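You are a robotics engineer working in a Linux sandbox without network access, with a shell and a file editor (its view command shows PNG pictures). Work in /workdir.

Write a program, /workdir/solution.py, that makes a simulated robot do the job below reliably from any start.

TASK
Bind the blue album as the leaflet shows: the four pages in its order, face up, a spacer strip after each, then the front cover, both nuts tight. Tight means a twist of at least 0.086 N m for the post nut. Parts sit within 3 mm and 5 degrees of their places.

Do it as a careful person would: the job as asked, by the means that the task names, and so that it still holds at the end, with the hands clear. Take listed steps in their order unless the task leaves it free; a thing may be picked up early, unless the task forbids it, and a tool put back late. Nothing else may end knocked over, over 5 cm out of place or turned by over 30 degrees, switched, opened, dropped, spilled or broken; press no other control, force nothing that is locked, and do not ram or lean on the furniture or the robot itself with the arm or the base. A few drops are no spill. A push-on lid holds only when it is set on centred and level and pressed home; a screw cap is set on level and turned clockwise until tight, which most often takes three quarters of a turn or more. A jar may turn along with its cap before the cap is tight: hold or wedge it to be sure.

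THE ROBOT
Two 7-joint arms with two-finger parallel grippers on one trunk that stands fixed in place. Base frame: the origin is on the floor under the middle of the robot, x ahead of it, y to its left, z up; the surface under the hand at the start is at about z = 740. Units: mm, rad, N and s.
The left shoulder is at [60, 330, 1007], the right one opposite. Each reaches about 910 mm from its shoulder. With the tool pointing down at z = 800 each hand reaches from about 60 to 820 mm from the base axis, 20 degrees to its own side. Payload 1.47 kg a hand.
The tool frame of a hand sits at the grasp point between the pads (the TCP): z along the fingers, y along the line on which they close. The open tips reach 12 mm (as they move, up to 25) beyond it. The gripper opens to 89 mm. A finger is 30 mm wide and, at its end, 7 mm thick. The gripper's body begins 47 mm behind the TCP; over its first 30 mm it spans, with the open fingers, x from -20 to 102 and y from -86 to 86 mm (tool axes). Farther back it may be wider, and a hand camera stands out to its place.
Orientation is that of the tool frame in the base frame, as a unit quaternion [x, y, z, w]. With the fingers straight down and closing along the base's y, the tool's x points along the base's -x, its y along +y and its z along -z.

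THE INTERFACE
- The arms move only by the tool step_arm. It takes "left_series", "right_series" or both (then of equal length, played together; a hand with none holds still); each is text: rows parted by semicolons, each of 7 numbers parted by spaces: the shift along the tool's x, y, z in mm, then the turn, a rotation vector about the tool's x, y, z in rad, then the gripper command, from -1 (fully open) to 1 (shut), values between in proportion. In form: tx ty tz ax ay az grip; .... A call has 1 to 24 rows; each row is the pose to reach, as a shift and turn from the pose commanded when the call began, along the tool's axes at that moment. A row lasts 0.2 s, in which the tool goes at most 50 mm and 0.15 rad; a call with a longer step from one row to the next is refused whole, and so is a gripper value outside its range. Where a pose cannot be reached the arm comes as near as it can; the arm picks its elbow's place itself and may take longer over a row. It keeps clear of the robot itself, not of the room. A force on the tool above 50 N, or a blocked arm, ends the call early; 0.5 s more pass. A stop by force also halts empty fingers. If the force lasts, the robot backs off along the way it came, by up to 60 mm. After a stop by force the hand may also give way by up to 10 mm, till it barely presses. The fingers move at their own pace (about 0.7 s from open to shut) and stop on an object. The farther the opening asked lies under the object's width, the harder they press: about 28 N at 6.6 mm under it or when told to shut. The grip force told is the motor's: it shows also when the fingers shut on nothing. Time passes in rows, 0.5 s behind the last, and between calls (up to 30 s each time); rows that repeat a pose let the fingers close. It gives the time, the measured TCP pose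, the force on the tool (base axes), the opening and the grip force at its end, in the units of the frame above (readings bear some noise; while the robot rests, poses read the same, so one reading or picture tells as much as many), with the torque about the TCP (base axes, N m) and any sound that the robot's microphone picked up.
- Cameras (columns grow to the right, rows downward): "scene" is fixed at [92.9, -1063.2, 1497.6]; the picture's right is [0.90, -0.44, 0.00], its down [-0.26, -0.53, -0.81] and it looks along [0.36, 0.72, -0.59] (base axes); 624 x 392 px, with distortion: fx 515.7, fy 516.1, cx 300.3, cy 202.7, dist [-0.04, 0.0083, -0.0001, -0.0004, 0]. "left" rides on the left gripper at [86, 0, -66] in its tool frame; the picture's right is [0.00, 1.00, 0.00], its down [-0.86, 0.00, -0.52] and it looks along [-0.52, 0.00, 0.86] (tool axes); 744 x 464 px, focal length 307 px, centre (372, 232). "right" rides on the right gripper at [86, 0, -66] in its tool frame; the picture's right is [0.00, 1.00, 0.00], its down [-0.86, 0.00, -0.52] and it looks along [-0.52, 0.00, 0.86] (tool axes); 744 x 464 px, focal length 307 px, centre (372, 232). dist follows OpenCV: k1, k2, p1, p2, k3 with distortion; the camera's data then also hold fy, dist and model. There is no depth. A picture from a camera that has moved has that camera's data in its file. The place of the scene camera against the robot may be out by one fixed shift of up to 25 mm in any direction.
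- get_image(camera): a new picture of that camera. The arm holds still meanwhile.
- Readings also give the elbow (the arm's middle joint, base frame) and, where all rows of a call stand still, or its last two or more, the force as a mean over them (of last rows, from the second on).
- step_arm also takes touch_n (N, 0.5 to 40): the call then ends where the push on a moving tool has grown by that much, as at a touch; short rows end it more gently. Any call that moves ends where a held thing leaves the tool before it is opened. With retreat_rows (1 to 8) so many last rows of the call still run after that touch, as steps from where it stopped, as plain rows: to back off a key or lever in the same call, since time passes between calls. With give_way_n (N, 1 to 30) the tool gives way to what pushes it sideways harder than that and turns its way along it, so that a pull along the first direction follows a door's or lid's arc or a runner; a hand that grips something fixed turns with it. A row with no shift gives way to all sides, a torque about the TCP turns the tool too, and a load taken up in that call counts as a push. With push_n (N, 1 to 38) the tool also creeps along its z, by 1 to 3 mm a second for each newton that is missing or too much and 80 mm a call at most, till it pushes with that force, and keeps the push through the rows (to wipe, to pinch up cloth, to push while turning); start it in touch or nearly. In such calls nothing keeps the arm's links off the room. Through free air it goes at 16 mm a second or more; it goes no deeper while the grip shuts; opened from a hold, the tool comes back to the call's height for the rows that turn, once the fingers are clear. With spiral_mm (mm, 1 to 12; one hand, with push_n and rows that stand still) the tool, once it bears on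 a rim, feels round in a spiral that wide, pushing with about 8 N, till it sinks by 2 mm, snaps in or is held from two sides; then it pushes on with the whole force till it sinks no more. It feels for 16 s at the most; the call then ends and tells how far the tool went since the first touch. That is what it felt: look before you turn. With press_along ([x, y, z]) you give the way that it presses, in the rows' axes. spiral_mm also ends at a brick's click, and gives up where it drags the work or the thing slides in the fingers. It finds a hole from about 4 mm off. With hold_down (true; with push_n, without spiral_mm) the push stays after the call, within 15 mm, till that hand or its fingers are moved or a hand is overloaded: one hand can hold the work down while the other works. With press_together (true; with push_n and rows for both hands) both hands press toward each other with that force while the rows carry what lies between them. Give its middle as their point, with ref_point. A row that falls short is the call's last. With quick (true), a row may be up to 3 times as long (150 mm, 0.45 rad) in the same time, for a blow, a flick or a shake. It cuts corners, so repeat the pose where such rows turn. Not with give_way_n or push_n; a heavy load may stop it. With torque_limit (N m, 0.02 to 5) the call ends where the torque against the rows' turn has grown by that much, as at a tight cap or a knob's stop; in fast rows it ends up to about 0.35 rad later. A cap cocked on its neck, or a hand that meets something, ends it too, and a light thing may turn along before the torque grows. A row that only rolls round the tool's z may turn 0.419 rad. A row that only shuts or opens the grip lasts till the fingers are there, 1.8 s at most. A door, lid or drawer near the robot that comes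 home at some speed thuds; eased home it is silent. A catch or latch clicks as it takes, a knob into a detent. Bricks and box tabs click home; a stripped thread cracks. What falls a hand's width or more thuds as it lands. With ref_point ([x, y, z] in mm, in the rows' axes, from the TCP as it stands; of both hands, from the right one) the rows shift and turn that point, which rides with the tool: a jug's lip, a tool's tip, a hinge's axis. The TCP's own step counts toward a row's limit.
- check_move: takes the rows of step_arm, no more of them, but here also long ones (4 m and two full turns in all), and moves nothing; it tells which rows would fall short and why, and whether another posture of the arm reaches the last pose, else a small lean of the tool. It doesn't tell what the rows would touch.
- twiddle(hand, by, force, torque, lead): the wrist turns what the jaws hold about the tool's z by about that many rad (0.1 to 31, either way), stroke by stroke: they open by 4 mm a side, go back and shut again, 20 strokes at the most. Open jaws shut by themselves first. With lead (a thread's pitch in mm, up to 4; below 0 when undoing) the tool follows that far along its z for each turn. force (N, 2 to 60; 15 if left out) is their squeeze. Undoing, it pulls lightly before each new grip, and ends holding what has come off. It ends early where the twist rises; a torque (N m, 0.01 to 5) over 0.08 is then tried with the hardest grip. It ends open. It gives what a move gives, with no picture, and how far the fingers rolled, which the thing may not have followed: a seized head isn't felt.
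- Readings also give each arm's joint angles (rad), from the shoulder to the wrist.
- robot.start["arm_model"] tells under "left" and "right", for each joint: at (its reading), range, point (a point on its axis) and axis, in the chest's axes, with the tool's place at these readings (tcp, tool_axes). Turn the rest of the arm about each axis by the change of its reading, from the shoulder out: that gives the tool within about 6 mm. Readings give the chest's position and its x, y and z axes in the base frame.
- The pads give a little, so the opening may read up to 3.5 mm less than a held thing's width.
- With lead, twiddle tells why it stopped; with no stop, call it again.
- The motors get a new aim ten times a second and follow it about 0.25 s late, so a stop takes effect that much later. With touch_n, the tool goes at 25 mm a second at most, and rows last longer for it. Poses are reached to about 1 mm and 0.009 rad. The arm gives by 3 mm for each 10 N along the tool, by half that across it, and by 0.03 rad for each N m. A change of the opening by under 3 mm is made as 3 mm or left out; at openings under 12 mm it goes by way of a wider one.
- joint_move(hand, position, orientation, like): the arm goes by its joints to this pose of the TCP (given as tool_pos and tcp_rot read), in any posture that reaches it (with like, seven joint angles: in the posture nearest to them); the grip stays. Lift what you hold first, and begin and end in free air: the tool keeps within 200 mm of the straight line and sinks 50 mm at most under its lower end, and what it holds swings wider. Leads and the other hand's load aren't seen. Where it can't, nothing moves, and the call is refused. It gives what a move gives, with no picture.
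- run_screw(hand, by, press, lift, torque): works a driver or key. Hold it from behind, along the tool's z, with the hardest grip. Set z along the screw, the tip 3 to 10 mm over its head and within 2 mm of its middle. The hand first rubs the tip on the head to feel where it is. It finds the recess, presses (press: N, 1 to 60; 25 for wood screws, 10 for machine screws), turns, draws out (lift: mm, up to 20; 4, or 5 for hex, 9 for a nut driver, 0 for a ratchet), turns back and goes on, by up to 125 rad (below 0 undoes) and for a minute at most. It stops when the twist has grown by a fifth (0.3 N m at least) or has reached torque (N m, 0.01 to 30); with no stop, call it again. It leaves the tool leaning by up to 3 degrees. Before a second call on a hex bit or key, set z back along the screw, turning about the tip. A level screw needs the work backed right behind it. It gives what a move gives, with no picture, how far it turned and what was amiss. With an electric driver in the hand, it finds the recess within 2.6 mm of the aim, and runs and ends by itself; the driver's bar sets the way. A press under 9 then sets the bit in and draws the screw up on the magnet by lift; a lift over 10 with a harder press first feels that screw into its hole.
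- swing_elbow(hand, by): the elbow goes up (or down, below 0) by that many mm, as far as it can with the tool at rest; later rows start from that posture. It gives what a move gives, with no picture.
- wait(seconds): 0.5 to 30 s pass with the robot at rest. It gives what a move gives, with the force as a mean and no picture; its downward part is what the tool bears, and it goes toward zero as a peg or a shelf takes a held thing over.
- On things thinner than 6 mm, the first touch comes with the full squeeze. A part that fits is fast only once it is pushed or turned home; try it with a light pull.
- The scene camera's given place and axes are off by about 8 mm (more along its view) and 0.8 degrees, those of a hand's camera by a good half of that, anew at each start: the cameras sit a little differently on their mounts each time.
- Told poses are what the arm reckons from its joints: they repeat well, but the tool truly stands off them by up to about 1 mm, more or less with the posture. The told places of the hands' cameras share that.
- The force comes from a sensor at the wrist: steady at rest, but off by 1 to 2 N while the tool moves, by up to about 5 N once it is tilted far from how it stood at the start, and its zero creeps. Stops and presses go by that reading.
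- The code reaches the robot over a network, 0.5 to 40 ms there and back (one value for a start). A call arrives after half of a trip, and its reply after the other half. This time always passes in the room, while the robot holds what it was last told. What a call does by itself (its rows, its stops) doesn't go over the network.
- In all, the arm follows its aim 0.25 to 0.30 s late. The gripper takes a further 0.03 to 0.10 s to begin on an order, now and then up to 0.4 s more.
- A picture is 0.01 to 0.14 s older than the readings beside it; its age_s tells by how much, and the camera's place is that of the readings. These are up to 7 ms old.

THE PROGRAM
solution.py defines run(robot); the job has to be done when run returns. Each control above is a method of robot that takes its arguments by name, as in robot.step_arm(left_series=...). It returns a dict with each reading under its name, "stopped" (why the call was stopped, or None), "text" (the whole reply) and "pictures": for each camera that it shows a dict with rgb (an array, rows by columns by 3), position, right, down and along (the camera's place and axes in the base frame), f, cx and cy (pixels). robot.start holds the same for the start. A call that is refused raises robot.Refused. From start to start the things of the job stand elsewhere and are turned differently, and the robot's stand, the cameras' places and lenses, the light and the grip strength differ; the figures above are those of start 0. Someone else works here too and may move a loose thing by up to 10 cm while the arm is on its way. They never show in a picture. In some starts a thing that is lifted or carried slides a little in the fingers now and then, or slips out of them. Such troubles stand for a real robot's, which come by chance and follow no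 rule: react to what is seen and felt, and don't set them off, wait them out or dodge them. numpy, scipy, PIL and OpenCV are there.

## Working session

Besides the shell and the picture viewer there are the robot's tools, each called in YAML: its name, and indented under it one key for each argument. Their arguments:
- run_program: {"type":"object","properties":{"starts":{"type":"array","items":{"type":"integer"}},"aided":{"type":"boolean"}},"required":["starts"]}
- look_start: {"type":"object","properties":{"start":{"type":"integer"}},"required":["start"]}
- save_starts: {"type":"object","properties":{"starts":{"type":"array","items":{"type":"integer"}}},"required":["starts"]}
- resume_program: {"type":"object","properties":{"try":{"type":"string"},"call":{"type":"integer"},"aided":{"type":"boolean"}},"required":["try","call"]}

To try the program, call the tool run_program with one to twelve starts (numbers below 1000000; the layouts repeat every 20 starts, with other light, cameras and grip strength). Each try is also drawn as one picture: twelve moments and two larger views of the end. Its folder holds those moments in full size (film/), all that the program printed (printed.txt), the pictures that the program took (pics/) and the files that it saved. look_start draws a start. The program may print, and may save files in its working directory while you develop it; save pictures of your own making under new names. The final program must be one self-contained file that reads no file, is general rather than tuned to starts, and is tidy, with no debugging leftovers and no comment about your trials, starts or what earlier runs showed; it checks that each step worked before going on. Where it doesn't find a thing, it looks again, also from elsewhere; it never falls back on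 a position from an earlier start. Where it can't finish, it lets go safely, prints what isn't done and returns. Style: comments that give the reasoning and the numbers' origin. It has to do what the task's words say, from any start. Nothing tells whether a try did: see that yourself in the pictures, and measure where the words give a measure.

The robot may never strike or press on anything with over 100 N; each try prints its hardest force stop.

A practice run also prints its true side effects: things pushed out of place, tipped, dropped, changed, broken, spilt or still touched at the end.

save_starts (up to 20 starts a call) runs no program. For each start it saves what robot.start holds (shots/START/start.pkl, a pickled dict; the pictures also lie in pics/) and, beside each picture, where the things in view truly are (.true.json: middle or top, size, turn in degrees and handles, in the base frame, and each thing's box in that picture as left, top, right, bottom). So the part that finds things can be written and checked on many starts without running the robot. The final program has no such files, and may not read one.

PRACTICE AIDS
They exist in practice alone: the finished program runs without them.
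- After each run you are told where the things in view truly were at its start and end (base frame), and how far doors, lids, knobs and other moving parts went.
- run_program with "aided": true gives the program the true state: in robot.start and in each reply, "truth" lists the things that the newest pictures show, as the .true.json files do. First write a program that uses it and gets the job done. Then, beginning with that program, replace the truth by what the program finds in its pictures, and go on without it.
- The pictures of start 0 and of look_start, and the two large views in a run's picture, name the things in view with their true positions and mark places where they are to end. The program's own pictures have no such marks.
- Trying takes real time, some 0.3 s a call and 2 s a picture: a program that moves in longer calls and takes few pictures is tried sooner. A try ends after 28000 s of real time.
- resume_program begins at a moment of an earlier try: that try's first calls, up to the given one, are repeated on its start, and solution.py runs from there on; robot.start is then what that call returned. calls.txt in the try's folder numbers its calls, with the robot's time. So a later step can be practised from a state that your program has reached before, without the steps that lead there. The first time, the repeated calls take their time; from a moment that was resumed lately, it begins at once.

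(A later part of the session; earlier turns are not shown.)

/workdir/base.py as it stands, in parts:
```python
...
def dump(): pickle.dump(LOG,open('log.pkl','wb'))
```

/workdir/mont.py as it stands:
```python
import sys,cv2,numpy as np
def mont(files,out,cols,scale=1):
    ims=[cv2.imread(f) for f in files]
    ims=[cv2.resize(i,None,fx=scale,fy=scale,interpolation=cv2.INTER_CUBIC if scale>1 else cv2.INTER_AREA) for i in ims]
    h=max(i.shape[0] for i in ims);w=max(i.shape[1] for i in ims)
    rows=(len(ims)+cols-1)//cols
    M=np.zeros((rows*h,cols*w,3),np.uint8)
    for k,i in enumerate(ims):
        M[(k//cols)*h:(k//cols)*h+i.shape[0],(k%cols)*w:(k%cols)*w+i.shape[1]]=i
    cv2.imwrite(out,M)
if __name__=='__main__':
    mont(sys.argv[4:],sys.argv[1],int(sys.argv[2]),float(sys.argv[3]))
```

```bash
cd /workdir; cat > ba.py <<'E'
import pickle,numpy as np,cv2,sys
from scipy.optimize import least_squares
from scipy.spatial.transform import Rotation as Rot
from scipy.sparse import lil_matrix
def cam(p):
    R=np.array([p['right'],p['down'],p['along']]).T
    u,_,v=np.linalg.svd(R);return u@v,np.array(p['position'],float)
def ortho(p,R,c,x0,y0,z,hx,hy,s,yaw=0):
    # rows: -x (far at the top), cols: -y
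    xs=hx-(np.arange(int(2*hx*s))+.5)/s;ys=hy-(np.arange(int(2*hy*s))+.5)/s
    X,Y=np.meshgrid(xs,ys,indexing='ij');a=np.radians(yaw)
    P=np.stack([x0+X*np.cos(a)-Y*np.sin(a),y0+X*np.sin(a)+Y*np.cos(a),np.full_like(X,z)],-1)
    q=(P-c)@R
    u=p['cx']+p['f']*q[...,0]/q[...,2];v=p['cy']+p['f']*q[...,1]/q[...,2]
    return cv2.remap(p['rgb'],(u-.5).astype('f4'),(v-.5).astype('f4'),cv2.INTER_CUBIC)
E
python3 - <<'E'
import sys;sys.path.insert(0,'/workdir')
from ba import *
L=pickle.load(open('runs/004_start1/log.pkl','rb'))
for i,l in enumerate(L):
    R,c=cam(l['pic']);print(i,l['tag'],l['arm'],(l['R'].T@(c-l['p'])).round(2),Rot.from_matrix(l['R'].T@R).as_euler('xyz',degrees=True).round(2),[k for k in l['pic']], l['o'].keys())
import mont,glob
f=sorted(glob.glob('runs/004_start1/pics/*.png'))[3:]
mont.mont([f[i] for i in (0,1,3,5,7,9,11,18,20)],'v/a.png',3,.85)
E
```

```text
0 back right [ 86.83  -0.43 -65.83] [-3.116e+01  4.000e-02  9.002e+01] ['position', 'right', 'down', 'along', 'f', 'cx', 'cy', 'age_s', 'rgb'] dict_keys(['stopped', 'text', 'taken'])
1 back right [ 86.32  -0.83 -66.06] [-3.111e+01  7.000e-02  8.991e+01] ['position', 'right', 'down', 'along', 'f', 'cx', 'cy', 'age_s', 'rgb'] dict_keys(['stopped', 'text', 'taken'])
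2 back right [ 86.36  -0.52 -66.03] [-3.113e+01  2.000e-02  9.001e+01] ['position', 'right', 'down', 'along', 'f', 'cx', 'cy', 'age_s', 'rgb'] dict_keys(['stopped', 'text', 'taken'])
3 back right [ 85.87  -0.13 -66.22] [-3.111e+01  8.000e-02  9.001e+01] ['position', 'right', 'down', 'along', 'f', 'cx', 'cy', 'age_s', 'rgb'] dict_keys(['stopped', 'text', 'taken'])
4 back right [ 8.580e+01 -8.000e-02 -6.605e+01] [-3.113e+01 -6.000e-02  8.997e+01] ['position', 'right', 'down', 'along', 'f', 'cx', 'cy', 'age_s', 'rgb'] dict_keys(['stopped', 'text', 'taken'])
5 front right [ 86.54  -0.49 -66.05] [-3.111e+01  4.000e-02  8.995e+01] ['position', 'right', 'down', 'along', 'f', 'cx', 'cy', 'age_s', 'rgb'] dict_keys(['stopped', 'text', 'taken'])
6 front right [ 86.83  -0.43 -65.73] [-3.122e+01  3.000e-02  9.003e+01] ['position', 'right', 'down', 'along', 'f', 'cx', 'cy', 'age_s', 'rgb'] dict_keys(['stopped', 'text', 'taken'])
7 pink right [ 86.65  -0.63 -65.56] [-3.124e+01  3.000e-02  9.005e+01] ['position', 'right', 'down', 'along', 'f', 'cx', 'cy', 'age_s', 'rgb'] dict_keys(['stopped', 'text', 'taken'])
8 pink right [ 86.66  -0.51 -65.65] [-3.123e+01  4.000e-02  8.993e+01] ['position', 'right', 'down', 'along', 'f', 'cx', 'cy', 'age_s', 'rgb'] dict_keys(['stopped', 'text', 'taken'])
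9 black right [ 86.46  -0.51 -65.65] [-3.117e+01  2.000e-02  8.998e+01] ['position', 'right', 'down', 'along', 'f', 'cx', 'cy', 'age_s', 'rgb'] dict_keys(['stopped', 'text', 'taken'])
10 black right [ 86.77  -0.4  -65.67] [-3.112e+01  6.000e-02  9.006e+01] ['position', 'right', 'down', 'along', 'f', 'cx', 'cy', 'age_s', 'rgb'] dict_keys(['stopped', 'text', 'taken'])
11 strip right [ 86.44  -0.34 -66.12] [-31.09   0.    89.98] ['position', 'right', 'down', 'along', 'f', 'cx', 'cy', 'age_s', 'rgb'] dict_keys(['stopped', 'text', 'taken'])
12 strip right [ 86.28  -0.27 -65.73] [-3.119e+01  5.000e-02  9.001e+01] ['position', 'right', 'down', 'along', 'f', 'cx', 'cy', 'age_s', 'rgb'] dict_keys(['stopped', 'text', 'taken'])
13 back left [ 86.3   0.1 -66.2] [-31.16  -0.    89.96] ['position', 'right', 'down', 'along', 'f', 'cx', 'cy', 'age_s', 'rgb'] dict_keys(['stopped', 'text', 'taken'])
14 back left [ 86.22  -0.14 -66.34] [-3.116e+01 -2.000e-02  9.000e+01] ['position', 'right', 'down', 'along', 'f', 'cx', 'cy', 'age_s', 'rgb'] dict_keys(['stopped', 'text', 'taken'])
15 back left [ 86.36  -0.25 -66.45] [-3.125e+01  1.000e-02  8.995e+01] ['position', 'right', 'down', 'along', 'f', 'cx', 'cy', 'age_s', 'rgb'] dict_keys(['stopped', 'text', 'taken'])
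16 back left [ 86.32  -0.52 -66.15] [-3.119e+01  3.000e-02  8.999e+01] ['position', 'right', 'down', 'along', 'f', 'cx', 'cy', 'age_s', 'rgb'] dict_keys(['stopped', 'text', 'taken'])
17 back left [ 86.56  -0.37 -66.13] [-3.108e+01 -6.000e-02  8.997e+01] ['position', 'right', 'down', 'along', 'f', 'cx', 'cy', 'age_s', 'rgb'] dict_keys(['stopped', 'text', 'taken'])
18 teal left [ 86.19   0.23 -66.4 ] [-3.121e+01  2.000e-02  9.001e+01] ['position', 'right', 'down', 'along', 'f', 'cx', 'cy', 'age_s', 'rgb'] dict_keys(['stopped', 'text', 'taken'])
19 teal left [ 8.586e+01  8.000e-02 -6.631e+01] [-3.118e+01 -1.000e-02  9.004e+01] ['position', 'right', 'down', 'along', 'f', 'cx', 'cy', 'age_s', 'rgb'] dict_keys(['stopped', 'text', 'taken'])
20 yellow left [ 86.07   0.35 -66.17] [-3.119e+01  5.000e-02  8.999e+01] ['position', 'right', 'down', 'along', 'f', 'cx', 'cy', 'age_s', 'rgb'] dict_keys(['stopped', 'text', 'taken'])
21 yellow left [ 86.36   0.22 -66.28] [-3.115e+01 -4.000e-02  9.001e+01] ['position', 'right', 'down', 'along', 'f', 'cx', 'cy', 'age_s', 'rgb'] dict_keys(['stopped', 'text', 'taken'])
```

View /workdir/v/a.png

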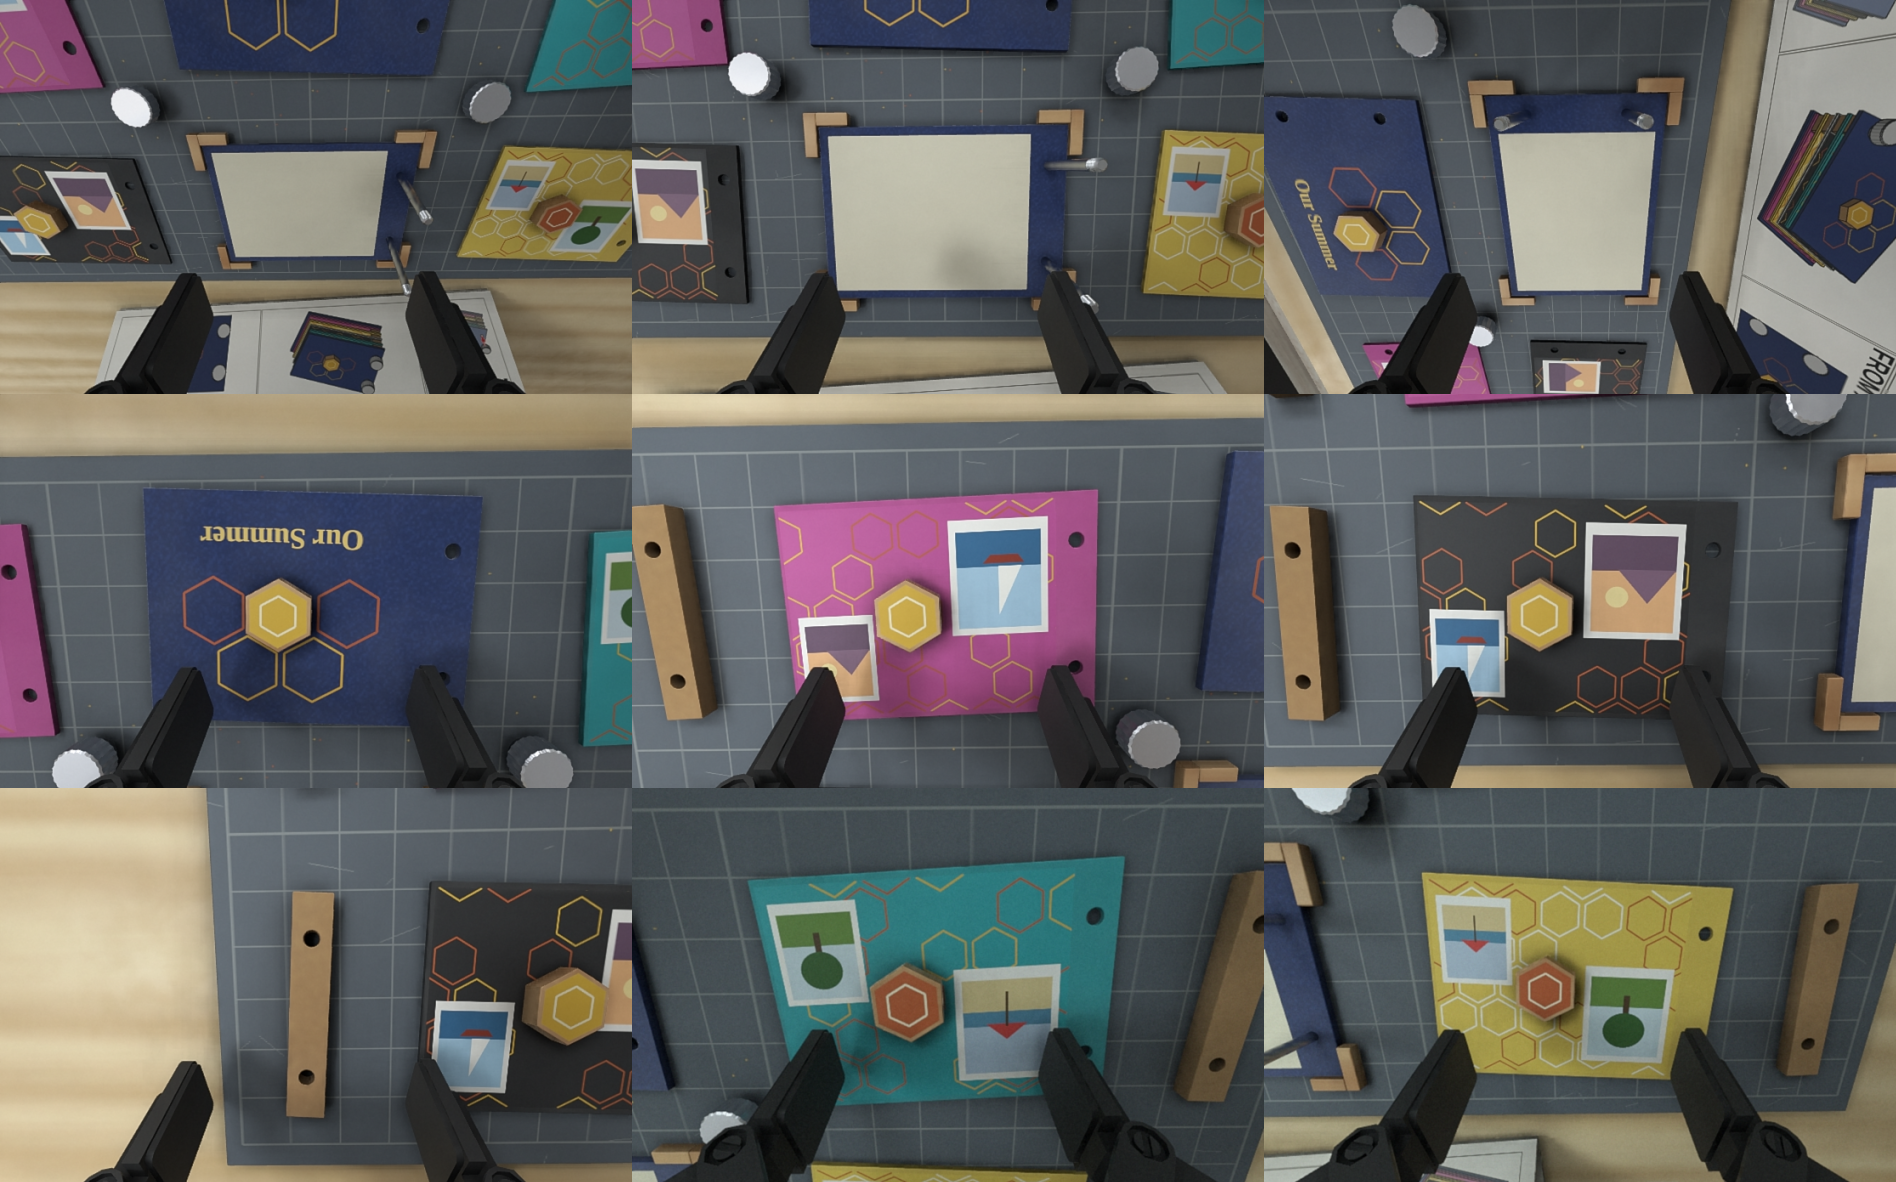

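```bash
cd /workdir; cat > ba2.py <<'E'
from ba import *
L=pickle.load(open('runs/004_start1/log.pkl','rb'))
sift=cv2.SIFT_create(contrastThreshold=.01)
S=2.0
feats=[]
for l in L:
    p=l['pic'];R,c=cam(p)
    g=c+R[:,2]*(752-c[2])/R[2,2]
    o=ortho(p,R,c,g[0],g[1],751,170,220,S)
    m=ortho(dict(p,rgb=((np.arange(464)[:,None]<300)|(abs(np.arange(744)-372)[None]<110)).astype('u1')),R,c,g[0],g[1],751,170,220,S)
    m=cv2.erode(m,np.ones((15,15)))
    k,d=sift.detectAndCompute(cv2.cvtColor(o,cv2.COLOR_RGB2GRAY),m)
    uv=np.array([x.pt for x in k])+.5-.25
    P=np.c_[g[0]+170-uv[:,1]/S,g[1]+220-uv[:,0]/S,np.full(len(uv),751.)]
    q=(P-c)@R;px=q[:,:2]/q[:,2:]
    feats.append((P,d,px,R,c))
pairs=[]
for i in range(len(L)):
  for j in range(i):
    Pi,di=feats[i][:2];Pj,dj=feats[j][:2]
    D=np.linalg.norm(Pi[:,None]-Pj[None],axis=2)
    dd=np.sqrt(np.maximum(0,(di**2).sum(1)[:,None]+(dj**2).sum(1)[None]-2*di@dj.T))+1e4*(D>10)
    b=dd.argmin(1);ok=(dd.min(1)<170)&(dd.argmin(0)[b]==np.arange(len(b)))
    if ok.sum()>8: pairs.append((i,j,feats[i][2][ok],feats[j][2][b[ok]]))
print(len(pairs),sum(len(p[2]) for p in pairs))
n=len(L)
def poses(x):
    out=[]
    for i,l in enumerate(L):
        m=x[:6] if l['arm']=='right' else x[6:12];e=x[12+6*i:18+6*i]
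        R,c=feats[i][3:]
        out.append((R@Rot.from_rotvec((m[3:]+e[3:])/100).as_matrix(),c+R@(m[:3]+e[:3])))
    return out
def res(x,planar=False):
    ps=poses(x);r=[]
    for i,j,a,b in pairs:
        da=np.c_[a,np.ones(len(a))]@ps[i][0].T;db=np.c_[b,np.ones(len(b))]@ps[j][0].T
        A=ps[i][1]+da*((752-ps[i][1][2])/da[:,2])[:,None];B=ps[j][1]+db*((752-ps[j][1][2])/db[:,2])[:,None]
        t=(ps[i][1]-A)[:,:2]/(ps[i][1][2]-752)-(ps[j][1]-B)[:,:2]/(ps[j][1][2]-752)
        d=(A-B)[:,:2]
        # height is one of the known levels
        zs=np.array([-3,0,1,9,10,6.]);e=d[:,None]+t[:,None]*zs[None,:,None];k=np.linalg.norm(e,axis=2).argmin(1)
        r.append(e[np.arange(len(k)),k].ravel()/.3)
    r=np.concatenate(r);r=np.sign(r)*np.sqrt(np.log1p(r**2))
    e=x[12:].reshape(-1,6)
    return np.r_[r,(e[:,:3]/.4).ravel(),(e[:,3:]/.12).ravel(),x[:12]/5]
x=np.zeros(12+6*n)
s=least_squares(lambda m:res(np.r_[m,x[12:]]),x[:12]);x[:12]=s.x;print(s.x.round(2),s.cost)
s=least_squares(res,x,max_nfev=25);x=s.x;print(x[:12].round(2),s.cost);print(x[12:].reshape(-1,6).round(2))
pickle.dump(poses(x),open('poses1.pkl','wb'))
E
time python3 ba2.py
```

```text
145 17784
[ 4.89 -9.13 -4.1  -0.32 -0.73  1.08  2.45  3.5  -3.23  0.08  0.63  0.51] 46213.666890554334
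[ 5.84 -8.8  -2.34 -0.41 -0.77  1.09  1.39  3.7  -1.21  0.1   0.57  0.55] 44123.76959982776
[[-1.04 -0.12  0.81  0.05  0.02  0.05]
 [-1.1  -0.28 -0.25  0.02  0.02  0.  ]
 [-0.87 -0.4   0.17 -0.02  0.01 -0.03]
 [-0.9  -0.9  -0.02 -0.04 -0.02 -0.02]
 [-0.81 -0.96 -0.07 -0.07 -0.02 -0.03]
 [-1.09  1.1  -0.38 -0.04  0.02  0.03]
 [-0.89  0.8   0.8  -0.09  0.02 -0.05]
 [ 1.35  0.91 -0.66 -0.05  0.04  0.03]
 [ 1.46  0.77  0.58  0.02 -0.15 -0.03]
 [ 1.12 -0.31 -0.55  0.12 -0.06  0.01]
 [ 0.88 -0.12 -0.04  0.05 -0.02 -0.02]
 [ 1.94 -0.54 -0.41  0.06  0.14  0.06]
 [ 0.   -0.    0.    0.   -0.    0.  ]
 [ 0.71 -0.47  0.29 -0.03  0.05 -0.01]
 [ 0.84 -0.    0.02  0.08  0.04 -0.02]
 [ 0.79 -0.19  0.15  0.07  0.08 -0.01]
 [ 1.11 -0.52  0.07 -0.03  0.1   0.  ]
 [ 1.3  -0.38  0.15 -0.07  0.05  0.02]
 [-1.    1.09 -0.29 -0.1  -0.16  0.01]
 [-0.98  0.97  0.53  0.04 -0.09  0.06]
 [-1.39 -0.24 -0.72  0.05 -0.02 -0.05]
 [-1.36 -0.23 -0.21 -0.02 -0.05 -0.02]]
real	1m30.664s
user	1m56.358s
sys	0m7.513s
```

```bash
cd /workdir; cat > o1.py <<'E'
from ba import *
L=pickle.load(open('runs/004_start1/log.pkl','rb'));ps=pickle.load(open('poses1.pkl','rb'))
ims=[]
for i in (0,1,3,4,13,16):
    o=ortho(L[i]['pic'],*ps[i],585,-50,753,90,130,3.5).copy()
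    for X in (-58,58): cv2.line(o,(0,int((90-X)*3.5)),(2000,int((90-X)*3.5)),(255,0,0),1)
    for Y in (-80,80): cv2.line(o,(int((130-Y)*3.5),0),(int((130-Y)*3.5),2000),(255,0,0),1)
    ims.append(o)
cv2.imwrite('v/a.png',np.vstack([np.hstack(ims[k:k+2]) for k in (0,2,4)])[...,::-1])
E
python3 o1.py
```

```text
(no output)
```

View /workdir/v/a.png

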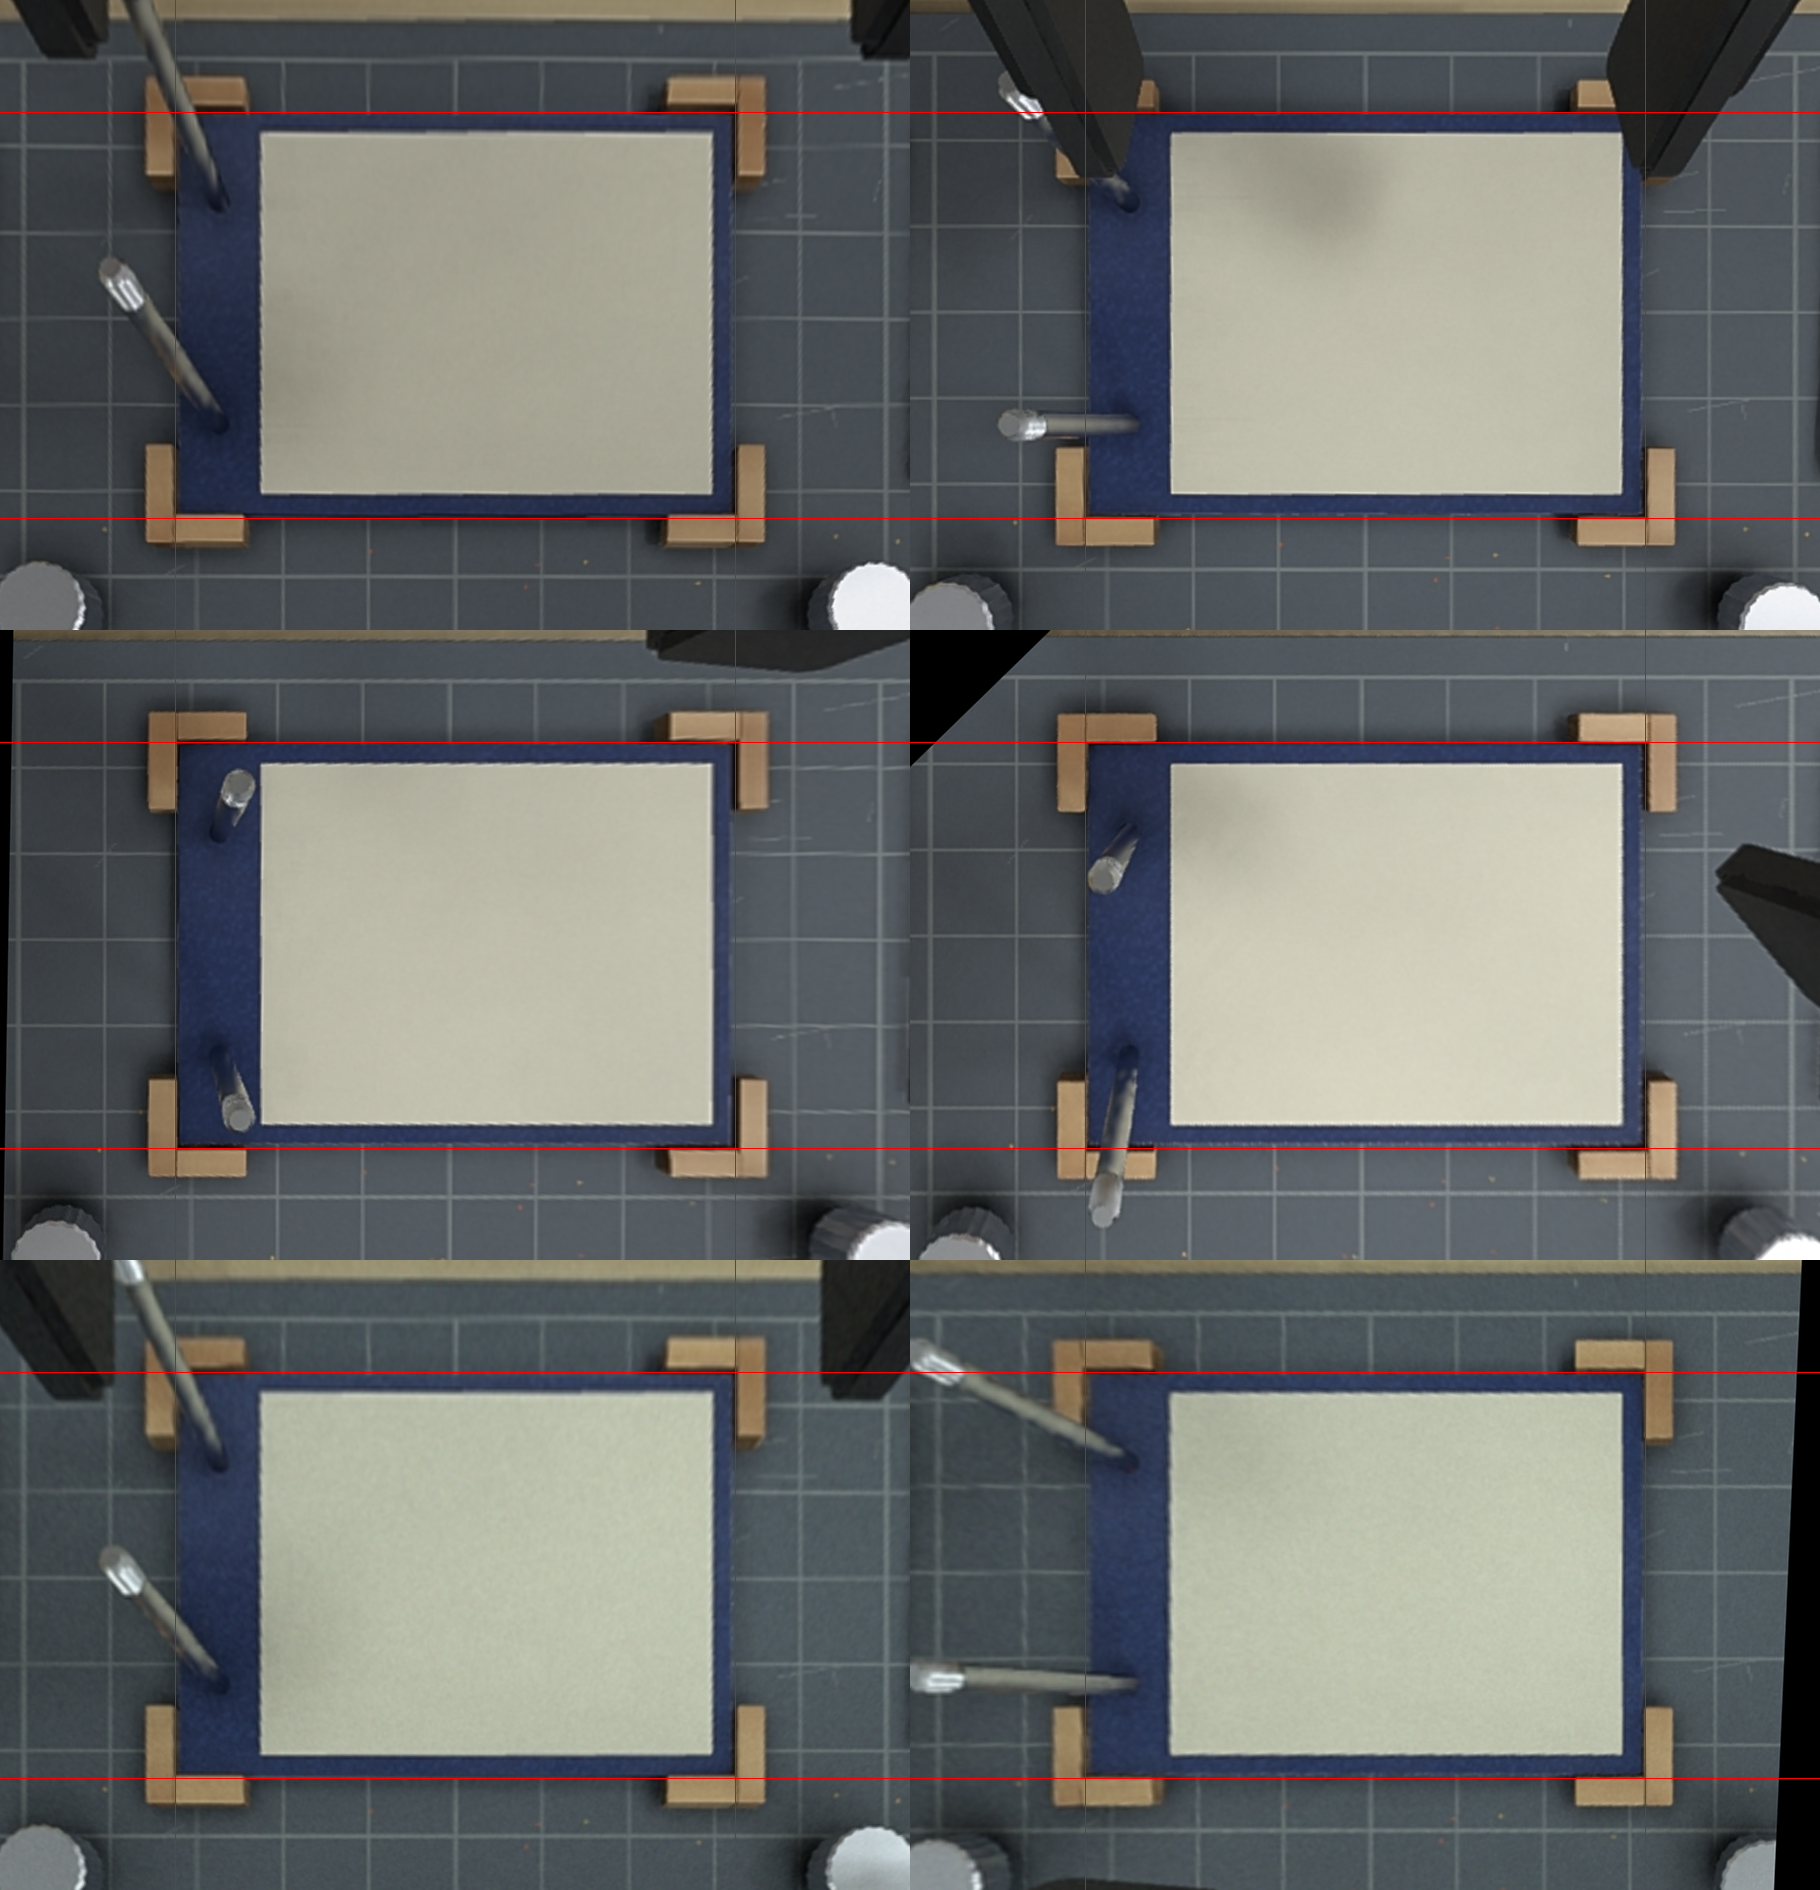

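```bash
cd /workdir; cat > base.py <<'E'
import numpy as np, pickle, time
from scipy.spatial.transform import Rotation as Rot
DOWN=np.diag([-1.,1.,-1.])
def tool(yaw=0.,pitch=0.,roll=0.):
    return Rot.from_euler('z',yaw,degrees=True).as_matrix()@DOWN@Rot.from_euler('yx',[pitch,roll],degrees=True).as_matrix()
LOG=[]
class Arm:
    def __init__(s,robot,name):
        s.r=robot;s.n=name;s.take(robot.start);s.g=1-2*s.w/88.8;s.g=float(np.clip(s.g,-1,1))
    def take(s,o):
        s.o=o;s.p=np.array(o[s.n+'_tool_pos'],float);s.R=Rot.from_quat(o[s.n+'_tcp_rot']).as_matrix()
        s.w=o[s.n+'_grip_width'];s.F=np.array(o[s.n+'_contact_force']);s.T=np.array(o[s.n+'_ft_torque'])
    def rows(s,rows,**kw):
        txt='; '.join(' '.join('%.5f'%v for v in r) for r in rows)
        o=s.r.step_arm(**{s.n+'_series':txt},**kw);s.take(o)
        return o
    def say(s,t):
        o=s.o;print(s.n[0],t,'p',s.p,'F',s.F,'T',s.T,'w',s.w,o[s.n+'_grip_force'],'t',o['t'],(o['stopped'] or ''),[l for l in o['text'].split('\n') if not l.startswith(('left','right','chest','t:','stopped'))])
    def move(s,p,R=None,step=40,hold=0,say=False,**kw):
        R=s.R if R is None else R
        p=np.array(p,float)
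        while True:
            d=s.R.T@(p-s.p);a=Rot.from_matrix(s.R.T@R).as_rotvec()
            n=max(1,int(np.ceil(max(np.linalg.norm(d)/step,np.linalg.norm(a)/.14))))
            o=s.rows([[*(d*min(k,n)/n),*(a*min(k,n)/n),s.g] for k in range(1,min(n+hold,24)+1)],**kw)
            if n<=24 or o['stopped']:break
        if say or o['stopped']: s.say('to %s'%p.round(1))
        return o
    def fine(s,p,R):
        s.move(p,R,hold=2)
        for k in range(4):
            if np.linalg.norm((s.p-p)[:2])<.45 and abs(s.p[2]-p[2])<.7:break
            s.move(p,R,hold=1)
    def grip(s,w):
        s.g=float(np.clip(1-2*w/88.8,-1,1));o=s.rows([[0]*6+[s.g]]);s.say('grip');return o
    def look(s,tag=''):
        o=s.r.get_image(camera=s.n)
        pic=o['pictures'][s.n]
        LOG.append(dict(tag=tag,arm=s.n,pic=pic,p=s.p.copy(),R=s.R.copy(),w=s.w,truth=o.get('truth'),q=s.o[s.n+'_joint angles']))
        return o.get('truth')
def dump(): pickle.dump(LOG,open('log.pkl','wb'))
E
cat > ex3.py <<'E'
def run(robot):
    L=Arm(robot,'left');R=Arm(robot,'right')
    def park(A): A.move([A.p[0],A.p[1],900],tool());A.move([420,330 if A is L else -330,950],tool())
    park(L)
    seq=[('pink',R,435,-264,2),('strip',R,435,-395,3),('yellow',L,590,166,-3),('strip',L,435,295,-2),('black',R,590,-264,-2),('strip',R,590,-395,-3),('teal',L,435,166,3),('strip',L,590,295,2),('front',L,422,-50,-2)]
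    top=753;last=R
    try:
      for n,A,x,y,yaw in seq:
        if A is not last: park(last)
        last=A
        th={'strip':9,'front':4}.get(n,3)
        A.g=1-2*(42 if n!='strip' else 30)/88.8
        A.move([A.p[0],A.p[1],880]);A.move([x,y,850],tool(yaw));A.look('pre '+n)
        A.move([x,y,795],tool(yaw));zt=749+(0 if n=='strip' else th)+1.5+25
        A.fine([x,y,zt],tool(yaw));A.look('at '+n);A.grip(0)
        below=zt-749
        A.move([x,y,820+below],tool(yaw),say=True);A.look('held '+n)
        Y=18 if n=='strip' else -50
        A.move([585,Y,820+below],tool());A.fine([585,Y,816+below],tool());A.look('over '+n)
        o=A.move([585,Y,805+below],tool(),step=1.5,touch_n=3,say=True)
        if o['stopped']:
            A.look('stuck')
            o=A.rows([[0]*6+[A.g]]*2,push_n=5,spiral_mm=3);A.say('spiral')
        A.move([A.p[0],A.p[1],top+below-2],tool(),step=5,touch_n=6,say=True)
        A.look('down '+n)
        A.grip(42 if n!='strip' else 30)
        A.move([A.p[0],A.p[1],870],tool());t=A.look('after '+n)
        print([(q['name'],q['centre'],q['yaw'],q['tilt'],q['foot_top_z']) for q in t if abs(q['centre'][0]-585)<40 and abs(q['centre'][1]+30)<70 and (n in q['name'] or 'back' in q['name'])])
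        top+=th
    finally: dump()
E
cat base.py ex3.py > solution.py
```

```text
(no output)
```

run_program:
  starts: [1]
  aided: true

```text
start 1: the program ran to its end; ended at 217 s after 218 calls; force stops 5, the hardest at 57 N; side effects: none; picture: runs/005_start1/film.png
truly, at the start (base frame, mm): pink page middle [435.0, -264.0, 755.0], turned -88.0 degrees; spacer strip middle [435.0, -395.0, 753.0], turned -87.0 degrees; yellow page middle [590.0, 166.0, 755.0], turned -93.0 degrees; spacer strip middle [435.0, 295.0, 753.0], turned -92.0 degrees; black page middle [590.0, -264.0, 755.0], turned -92.0 degrees; spacer strip middle [590.0, -395.0, 753.0], turned -93.0 degrees; teal page middle [435.0, 166.0, 755.0], turned -87.0 degrees; spacer strip middle [590.0, 295.0, 753.0], turned -88.0 degrees; front cover middle [422.0, -50.0, 755.0], turned -92.0 degrees; post nut middle [498.0, -163.0, 757.0], turned -90.0 degrees; post nut middle [498.0, 63.0, 757.0], turned -90.0 degrees; grey project board middle [510.0, -50.0, 747.0], turned -90.0 degrees; back cover middle [585.0, -50.0, 781.0], turned -90.0 degrees
truly, at the end (base frame, mm): pink page middle [436.0, -270.0, 755.0], turned -88.0 degrees; spacer strip middle [586.0, 18.0, 757.0], turned -90.0 degrees; yellow page middle [592.0, 170.0, 755.0], turned -93.0 degrees; spacer strip middle [585.0, 19.0, 766.0], turned -90.0 degrees; black page middle [590.0, -263.0, 755.0], turned -92.0 degrees; spacer strip middle [586.0, 19.0, 775.0], turned -90.0 degrees; teal page middle [440.0, 179.0, 755.0], turned -88.0 degrees; spacer strip middle [585.0, 19.0, 784.0], turned -90.0 degrees; front cover middle [424.0, -41.0, 755.0], turned -92.0 degrees; post nut middle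 [498.0, -162.0, 757.0], turned -90.0 degrees; post nut middle [498.0, 64.0, 757.0], turned -90.0 degrees; back cover middle [586.0, -50.0, 781.0], turned -90.0 degrees; grey project board middle [510.0, -49.0, 747.0], turned -90.0 degrees; album leaflet middle [808.0, -63.0, 873.0], turned -86.0 degrees
 so far: 4, the hardest at 57 N']
l to [585.  -50.  834.5] p [584.9 -50.1 834.6] F [ 0.   0.3 -0.1] T [-0.05  0.01  0.  ] w 0.0 16.5 t 173.4  ['stops so far: 4, the hardest at 57 N']
l to [584.9 -50.1 816.5] p [585.4 -49.6 816.5] F [-0.3  0.3 -0.3] T [-0.06 -0.03  0.  ] w 0.0 16.9 t 174.8  ['stops so far: 4, the hardest at 57 N']
l grip p [585.3 -49.7 816.6] F [-0.3  0.3 -0.1] T [-0.06 -0.03  0.  ] w 42.0 0.1 t 175.9  ['stops so far: 4, the hardest at 57 N']
[('back cover', [586.0, -50.0, 781.0], -90.0, 0, [749.0, 813.0])]
l grip p [590.1 294.7 775.6] F [ 0.   0.4 -0.2] T [-0.09  0.01  0.  ] w 18.0 28.1 t 184.1  ['stops so far: 4, the hardest at 57 N']
l to [590.  295.  846.5] p [589.9 294.7 846.5] F [-0.1  0.5 -0.5] T [-0.08 -0.01  0.  ] w 18.0 27.6 t 185.0  ['stops so far: 4, the hardest at 57 N']
l to [585.   18.  831.5] p [584.8  17.9 831.7] F [-0.2  0.4 -0.2] T [-0.07 -0.02 -0.01] w 18.0 28.1 t 190.3  ['stops so far: 4, the hardest at 57 N']
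l to [584.8  17.9 816.5] p [585.1  18.3 816.7] F [ 0.1  0.3 -0.4] T [-0.04  0.01  0.  ] w 18.0 27.7 t 191.7  ['stops so far: 4, the hardest at 57 N']
l grip p [585.   18.2 816.8] F [ 0.1  0.6 -0.2] T [-0.09  0.02  0.  ] w 29.9 0.0 t 192.6  ['stops so far: 4, the hardest at 57 N']
[('spacer strip', [586.0, 18.0, 757.0], -90.0, 0, [753.0, 762.0]), ('spacer strip', [585.0, 19.0, 766.0], -90.0, 0, [762.0, 771.0]), ('spacer strip', [586.0, 19.0, 775.0], -90.0, 0, [771.0, 780.0]), ('spacer strip', [585.0, 19.0, 784.0], -90.0, 0, [780.0, 789.0]), ('back cover', [586.0, -50.0, 781.0], -90.0, 0, [749.0, 813.0])]
l grip p [424.4 -47.3 786. ] F [0.1 1.1 2.4] T [ 0.05 -0.02 -0.01] w 0.0 22.8 t 203.5 stopped in row 1 (left hand): the force on the tool passed its limit at 50 N (the readings are from after the stop); the commanded pose is now the measured one ['stops so far: 5, the hardest at 57 N']
l to [422.  -50.  850.5] p [421.8 -50.7 850.2] F [ 0.3  0.4 -0.1] T [-0.06  0.05 -0.01] w 0.0 21.8 t 204.4  ['stops so far: 5, the hardest at 57 N']
l to [585.  -50.  835.5] p [585.1 -49.7 835.3] F [ 0.1  0.6 -0.1] T [-0.09  0.02  0.02] w 0.0 22.6 t 214.5  ['stops so far: 5, the hardest at 57 N']
l to [585.1 -49.7 829.5] p [584.7 -49.6 830.1] F [-0.2  0.3  0.2] T [-0.05 -0.02  0.  ] w 0.0 22.3 t 215.4  ['stops so far: 5, the hardest at 57 N']
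l grip p [584.6 -49.4 829.9] F [0.1 0.2 0.2] T [-0.03  0.03  0.  ] w 42.3 0.0 t 216.5  ['stops so far: 5, the hardest at 57 N']
[('back cover', [586.0, -50.0, 781.0], -90.0, 0, [749.0, 813.0])]
```

```bash
cd /workdir; cut -c1-260 runs/005_start1/printed.txt | head -60
```

```text
r grip p [ 430.4 -263.2  777.2] F [-0.4  0.5  0.8] T [ 0.03 -0.01  0.  ] w 0.0 22.3 t 13.8 stopped in row 1 (right hand): the force on the tool passed its limit at 50 N (the readings are from after the stop); the commanded pose is now the measured one ['stops 
r to [ 435.  -264.   849.5] p [ 435.3 -263.9  849.6] F [-0.1  0.  -0.1] T [ 0.01 -0.01  0.  ] w 0.0 23.0 t 14.8  ['stops so far: 1, the hardest at 50 N']
r to [585.  -50.  834.5] p [585.1 -50.3 834.1] F [0.3 0.  0. ] T [0.   0.05 0.01] w 0.0 22.7 t 21.8  ['stops so far: 1, the hardest at 50 N']
r to [585.1 -50.3 780.5] p [585.  -49.6 780.3] F [-0.2 -0.1  0.2] T [ 0.01 -0.03  0.  ] w 0.0 23.0 t 24.6  ['stops so far: 1, the hardest at 50 N']
r grip p [585.  -50.6 780.4] F [0. 0. 0.] T [-0.01  0.01 -0.01] w 42.3 0.1 t 25.7  ['stops so far: 1, the hardest at 50 N']
[('back cover', [585.0, -50.0, 781.0], -90.0, 0, [749.0, 813.0])]
r grip p [ 434.8 -395.4  775.6] F [ 0.1  0.  -0.1] T [-0.01  0.01 -0.01] w 18.0 27.8 t 33.6  ['stops so far: 1, the hardest at 50 N']
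r to [ 435.  -395.   846.5] p [ 435.5 -394.6  846.5] F [ 0.  -0.1 -0.4] T [ 0.01  0.   -0.01] w 18.0 27.6 t 34.6  ['stops so far: 1, the hardest at 50 N']
r to [585.   18.  831.5] p [585.4  18.  831.3] F [ 0.2  0.1 -0.2] T [-0.01  0.05  0.  ] w 18.0 28.3 t 44.9  ['stops so far: 1, the hardest at 50 N']
r to [585.4  18.  780.5] p [585.4  17.8 780.1] F [ 0.1 -0.4  0.1] T [0.05 0.02 0.  ] w 18.0 27.7 t 47.6  ['stops so far: 1, the hardest at 50 N']
r grip p [585.3  17.8 780.1] F [ 0.2 -0.2  0.2] T [0.02 0.03 0.  ] w 29.9 0.0 t 48.6  ['stops so far: 1, the hardest at 50 N']
[('spacer strip', [586.0, 18.0, 757.0], -90.0, 0, [753.0, 762.0]), ('back cover', [585.0, -50.0, 781.0], -90.0, 0, [749.0, 813.0])]
l grip p [591.5 158.4 786.4] F [-0.1 -0.4  0. ] T [ 0.01 -0.02  0.02] w 17.7 0.2 t 64.9 stopped in row 1 (left hand): the force on the tool passed its limit at 50 N (the readings are from after the stop); the commanded pose is now the measured one ['stops so f
l to [590.  166.  849.5] p [590.3 166.7 847. ] F [-0.1  0.3 -0.6] T [-0.05  0.   -0.01] w 0.0 19.6 t 66.6  ['stops so far: 2, the hardest at 50 N']
l to [585.  -50.  834.5] p [585.  -49.5 834.2] F [ 0.3 -0.1 -0.3] T [ 0.01  0.04 -0.02] w 0.0 19.7 t 73.5  ['stops so far: 2, the hardest at 50 N']
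l to [585.  -49.5 792.5] p [584.9 -49.6 791.9] F [ 0.1  0.3 -0.3] T [-0.05  0.04  0.  ] w 0.0 20.3 t 75.8  ['stops so far: 2, the hardest at 50 N']
l grip p [584.7 -49.8 792.9] F [ 0.  -0.1 -0.3] T [0.01 0.02 0.  ] w 42.0 0.0 t 76.9  ['stops so far: 2, the hardest at 50 N']
[('back cover', [586.0, -50.0, 781.0], -90.0, 0, [749.0, 813.0])]
l grip p [435.1 294.4 775.5] F [-0.3  0.1 -0.4] T [-0.02 -0.02 -0.01] w 18.0 27.6 t 89.8  ['stops so far: 2, the hardest at 50 N']
l to [435.  295.  846.5] p [435.  294.9 847.2] F [-0.2 -0.1 -0.6] T [-0.01 -0.02  0.  ] w 18.0 27.3 t 90.9  ['stops so far: 2, the hardest at 50 N']
l to [585.   18.  831.5] p [584.8  17.9 831.1] F [ 0.1  0.5 -0.6] T [-0.08  0.03 -0.01] w 18.0 27.9 t 99.0  ['stops so far: 2, the hardest at 50 N']
l to [584.8  17.9 792.5] p [584.7  18.1 792.4] F [-0.1  0.6 -0.3] T [-0.08 -0.01  0.01] w 18.0 27.6 t 101.2  ['stops so far: 2, the hardest at 50 N']
l grip p [584.8  18.2 792.5] F [ 0.   0.5 -0.2] T [-0.08  0.    0.01] w 29.9 0.1 t 102.1  ['stops so far: 2, the hardest at 50 N']
[('spacer strip', [585.0, 18.0, 757.0], -90.0, 0, [753.0, 762.0]), ('spacer strip', [585.0, 18.0, 766.0], -90.0, 0, [762.0, 771.0]), ('back cover', [585.0, -50.0, 781.0], -90.0, 0, [749.0, 813.0])]
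r grip p [ 592.  -265.5  784. ] F [ 0.7 -0.2  0.8] T [ 0.02  0.09 -0.02] w 44.4 0.3 t 116.7 stopped in row 1 (right hand): the force on the tool passed its limit at 52 N (the readings are from after the stop); the commanded pose is now the measured one ['stops
r to [ 590.  -264.   849.5] p [ 589.9 -263.8  848.4] F [0.2 0.  0.3] T [-0.01  0.02  0.  ] w 0.0 22.7 t 118.2  ['stops so far: 3, the hardest at 52 N']
r to [585.  -50.  834.5] p [585.4 -50.1 833.9] F [-0.1 -0.1  0.1] T [ 0.   -0.02  0.  ] w 0.0 22.8 t 125.6  ['stops so far: 3, the hardest at 52 N']
r to [585.4 -50.1 804.5] p [585.  -49.8 804.6] F [ 0.1 -0.2  0.2] T [0.02 0.   0.  ] w 0.0 22.7 t 127.3  ['stops so far: 3, the hardest at 52 N']
r grip p [584.9 -50.2 805.7] F [ 0.2 -0.2 -0.1] T [0.03 0.02 0.  ] w 42.3 0.0 t 128.5  ['stops so far: 3, the hardest at 52 N']
[('back cover', [585.0, -50.0, 781.0], -90.0, 0, [749.0, 813.0])]
r grip p [ 589.6 -395.4  775.3] F [ 0.2  0.  -0.2] T [-0.02  0.02  0.  ] w 18.0 28.5 t 140.0  ['stops so far: 3, the hardest at 52 N']
r to [ 590.  -395.   846.5] p [ 589.6 -395.4  846.9] F [-0.1 -0.6 -0.5] T [ 0.05 -0.02  0.  ] w 18.0 28.1 t 140.9  ['stops so far: 3, the hardest at 52 N']
r to [585.   18.  831.5] p [585.2  17.8 831.9] F [ 0.2 -0.1  0.8] T [ 0.02  0.02 -0.01] w 18.0 28.0 t 150.7  ['stops so far: 3, the hardest at 52 N']
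r to [585.2  17.8 804.5] p [585.2  17.8 831.7] F [-0.5 -0.1  0.2] T [ 0.01 -0.02  0.  ] w 18.0 28.6 t 151.7 stopped in row 2 (right hand): the force on the tool changed by as much as was asked; the commanded pose now lies on the row's line, as far along as the
r grip p [585.2  17.8 831.5] F [0.2 0.  0. ] T [-0.01  0.02 -0.01] w 29.9 0.0 t 152.6  ['stops so far: 3, the hardest at 52 N']
[('spacer strip', [586.0, 18.0, 757.0], -90.0, 0, [753.0, 762.0]), ('spacer strip', [585.0, 19.0, 766.0], -90.0, 0, [762.0, 771.0]), ('spacer strip', [586.0, 19.0, 775.0], -90.0, 0, [771.0, 780.0]), ('back cover', [586.0, -50.0, 781.0], -90.0, 0, [749.0, 813.0
l grip p [435.6 159.8 784.8] F [ 0.6  0.1 -0.2] T [-0.05  0.09 -0.01] w 41.2 0.7 t 167.0 stopped in row 1 (left hand): the force on the tool passed its limit at 57 N (the readings are from after the stop); the commanded pose is now the measured one ['stops so 
l to [435.  166.  849.5] p [434.9 166.5 847.8] F [ 0.2  0.4 -0.3] T [-0.04  0.04 -0.01] w 0.0 17.1 t 167.9  ['stops so far: 4, the hardest at 57 N']
l to [585.  -50.  834.5] p [584.9 -50.1 834.6] F [ 0.   0.3 -0.1] T [-0.05  0.01  0.  ] w 0.0 16.5 t 173.4  ['stops so far: 4, the hardest at 57 N']
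l to [584.9 -50.1 816.5] p [585.4 -49.6 816.5] F [-0.3  0.3 -0.3] T [-0.06 -0.03  0.  ] w 0.0 16.9 t 174.8  ['stops so far: 4, the hardest at 57 N']
l grip p [585.3 -49.7 816.6] F [-0.3  0.3 -0.1] T [-0.06 -0.03  0.  ] w 42.0 0.1 t 175.9  ['stops so far: 4, the hardest at 57 N']
[('back cover', [586.0, -50.0, 781.0], -90.0, 0, [749.0, 813.0])]
l grip p [590.1 294.7 775.6] F [ 0.   0.4 -0.2] T [-0.09  0.01  0.  ] w 18.0 28.1 t 184.1  ['stops so far: 4, the hardest at 57 N']
l to [590.  295.  846.5] p [589.9 294.7 846.5] F [-0.1  0.5 -0.5] T [-0.08 -0.01  0.  ] w 18.0 27.6 t 185.0  ['stops so far: 4, the hardest at 57 N']
l to [585.   18.  831.5] p [584.8  17.9 831.7] F [-0.2  0.4 -0.2] T [-0.07 -0.02 -0.01] w 18.0 28.1 t 190.3  ['stops so far: 4, the hardest at 57 N']
l to [584.8  17.9 816.5] p [585.1  18.3 816.7] F [ 0.1  0.3 -0.4] T [-0.04  0.01  0.  ] w 18.0 27.7 t 191.7  ['stops so far: 4, the hardest at 57 N']
l grip p [585.   18.2 816.8] F [ 0.1  0.6 -0.2] T [-0.09  0.02  0.  ] w 29.9 0.0 t 192.6  ['stops so far: 4, the hardest at 57 N']
[('spacer strip', [586.0, 18.0, 757.0], -90.0, 0, [753.0, 762.0]), ('spacer strip', [585.0, 19.0, 766.0], -90.0, 0, [762.0, 771.0]), ('spacer strip', [586.0, 19.0, 775.0], -90.0, 0, [771.0, 780.0]), ('spacer strip', [585.0, 19.0, 784.0], -90.0, 0, [780.0, 789.
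l grip p [424.4 -47.3 786. ] F [0.1 1.1 2.4] T [ 0.05 -0.02 -0.01] w 0.0 22.8 t 203.5 stopped in row 1 (left hand): the force on the tool passed its limit at 50 N (the readings are from after the stop); the commanded pose is now the measured one ['stops so far
l to [422.  -50.  850.5] p [421.8 -50.7 850.2] F [ 0.3  0.4 -0.1] T [-0.06  0.05 -0.01] w 0.0 21.8 t 204.4  ['stops so far: 5, the hardest at 57 N']
l to [585.  -50.  835.5] p [585.1 -49.7 835.3] F [ 0.1  0.6 -0.1] T [-0.09  0.02  0.02] w 0.0 22.6 t 214.5  ['stops so far: 5, the hardest at 57 N']
l to [585.1 -49.7 829.5] p [584.7 -49.6 830.1] F [-0.2  0.3  0.2] T [-0.05 -0.02  0.  ] w 0.0 22.3 t 215.4  ['stops so far: 5, the hardest at 57 N']
l grip p [584.6 -49.4 829.9] F [0.1 0.2 0.2] T [-0.03  0.03  0.  ] w 42.3 0.0 t 216.5  ['stops so far: 5, the hardest at 57 N']
[('back cover', [586.0, -50.0, 781.0], -90.0, 0, [749.0, 813.0])]
```

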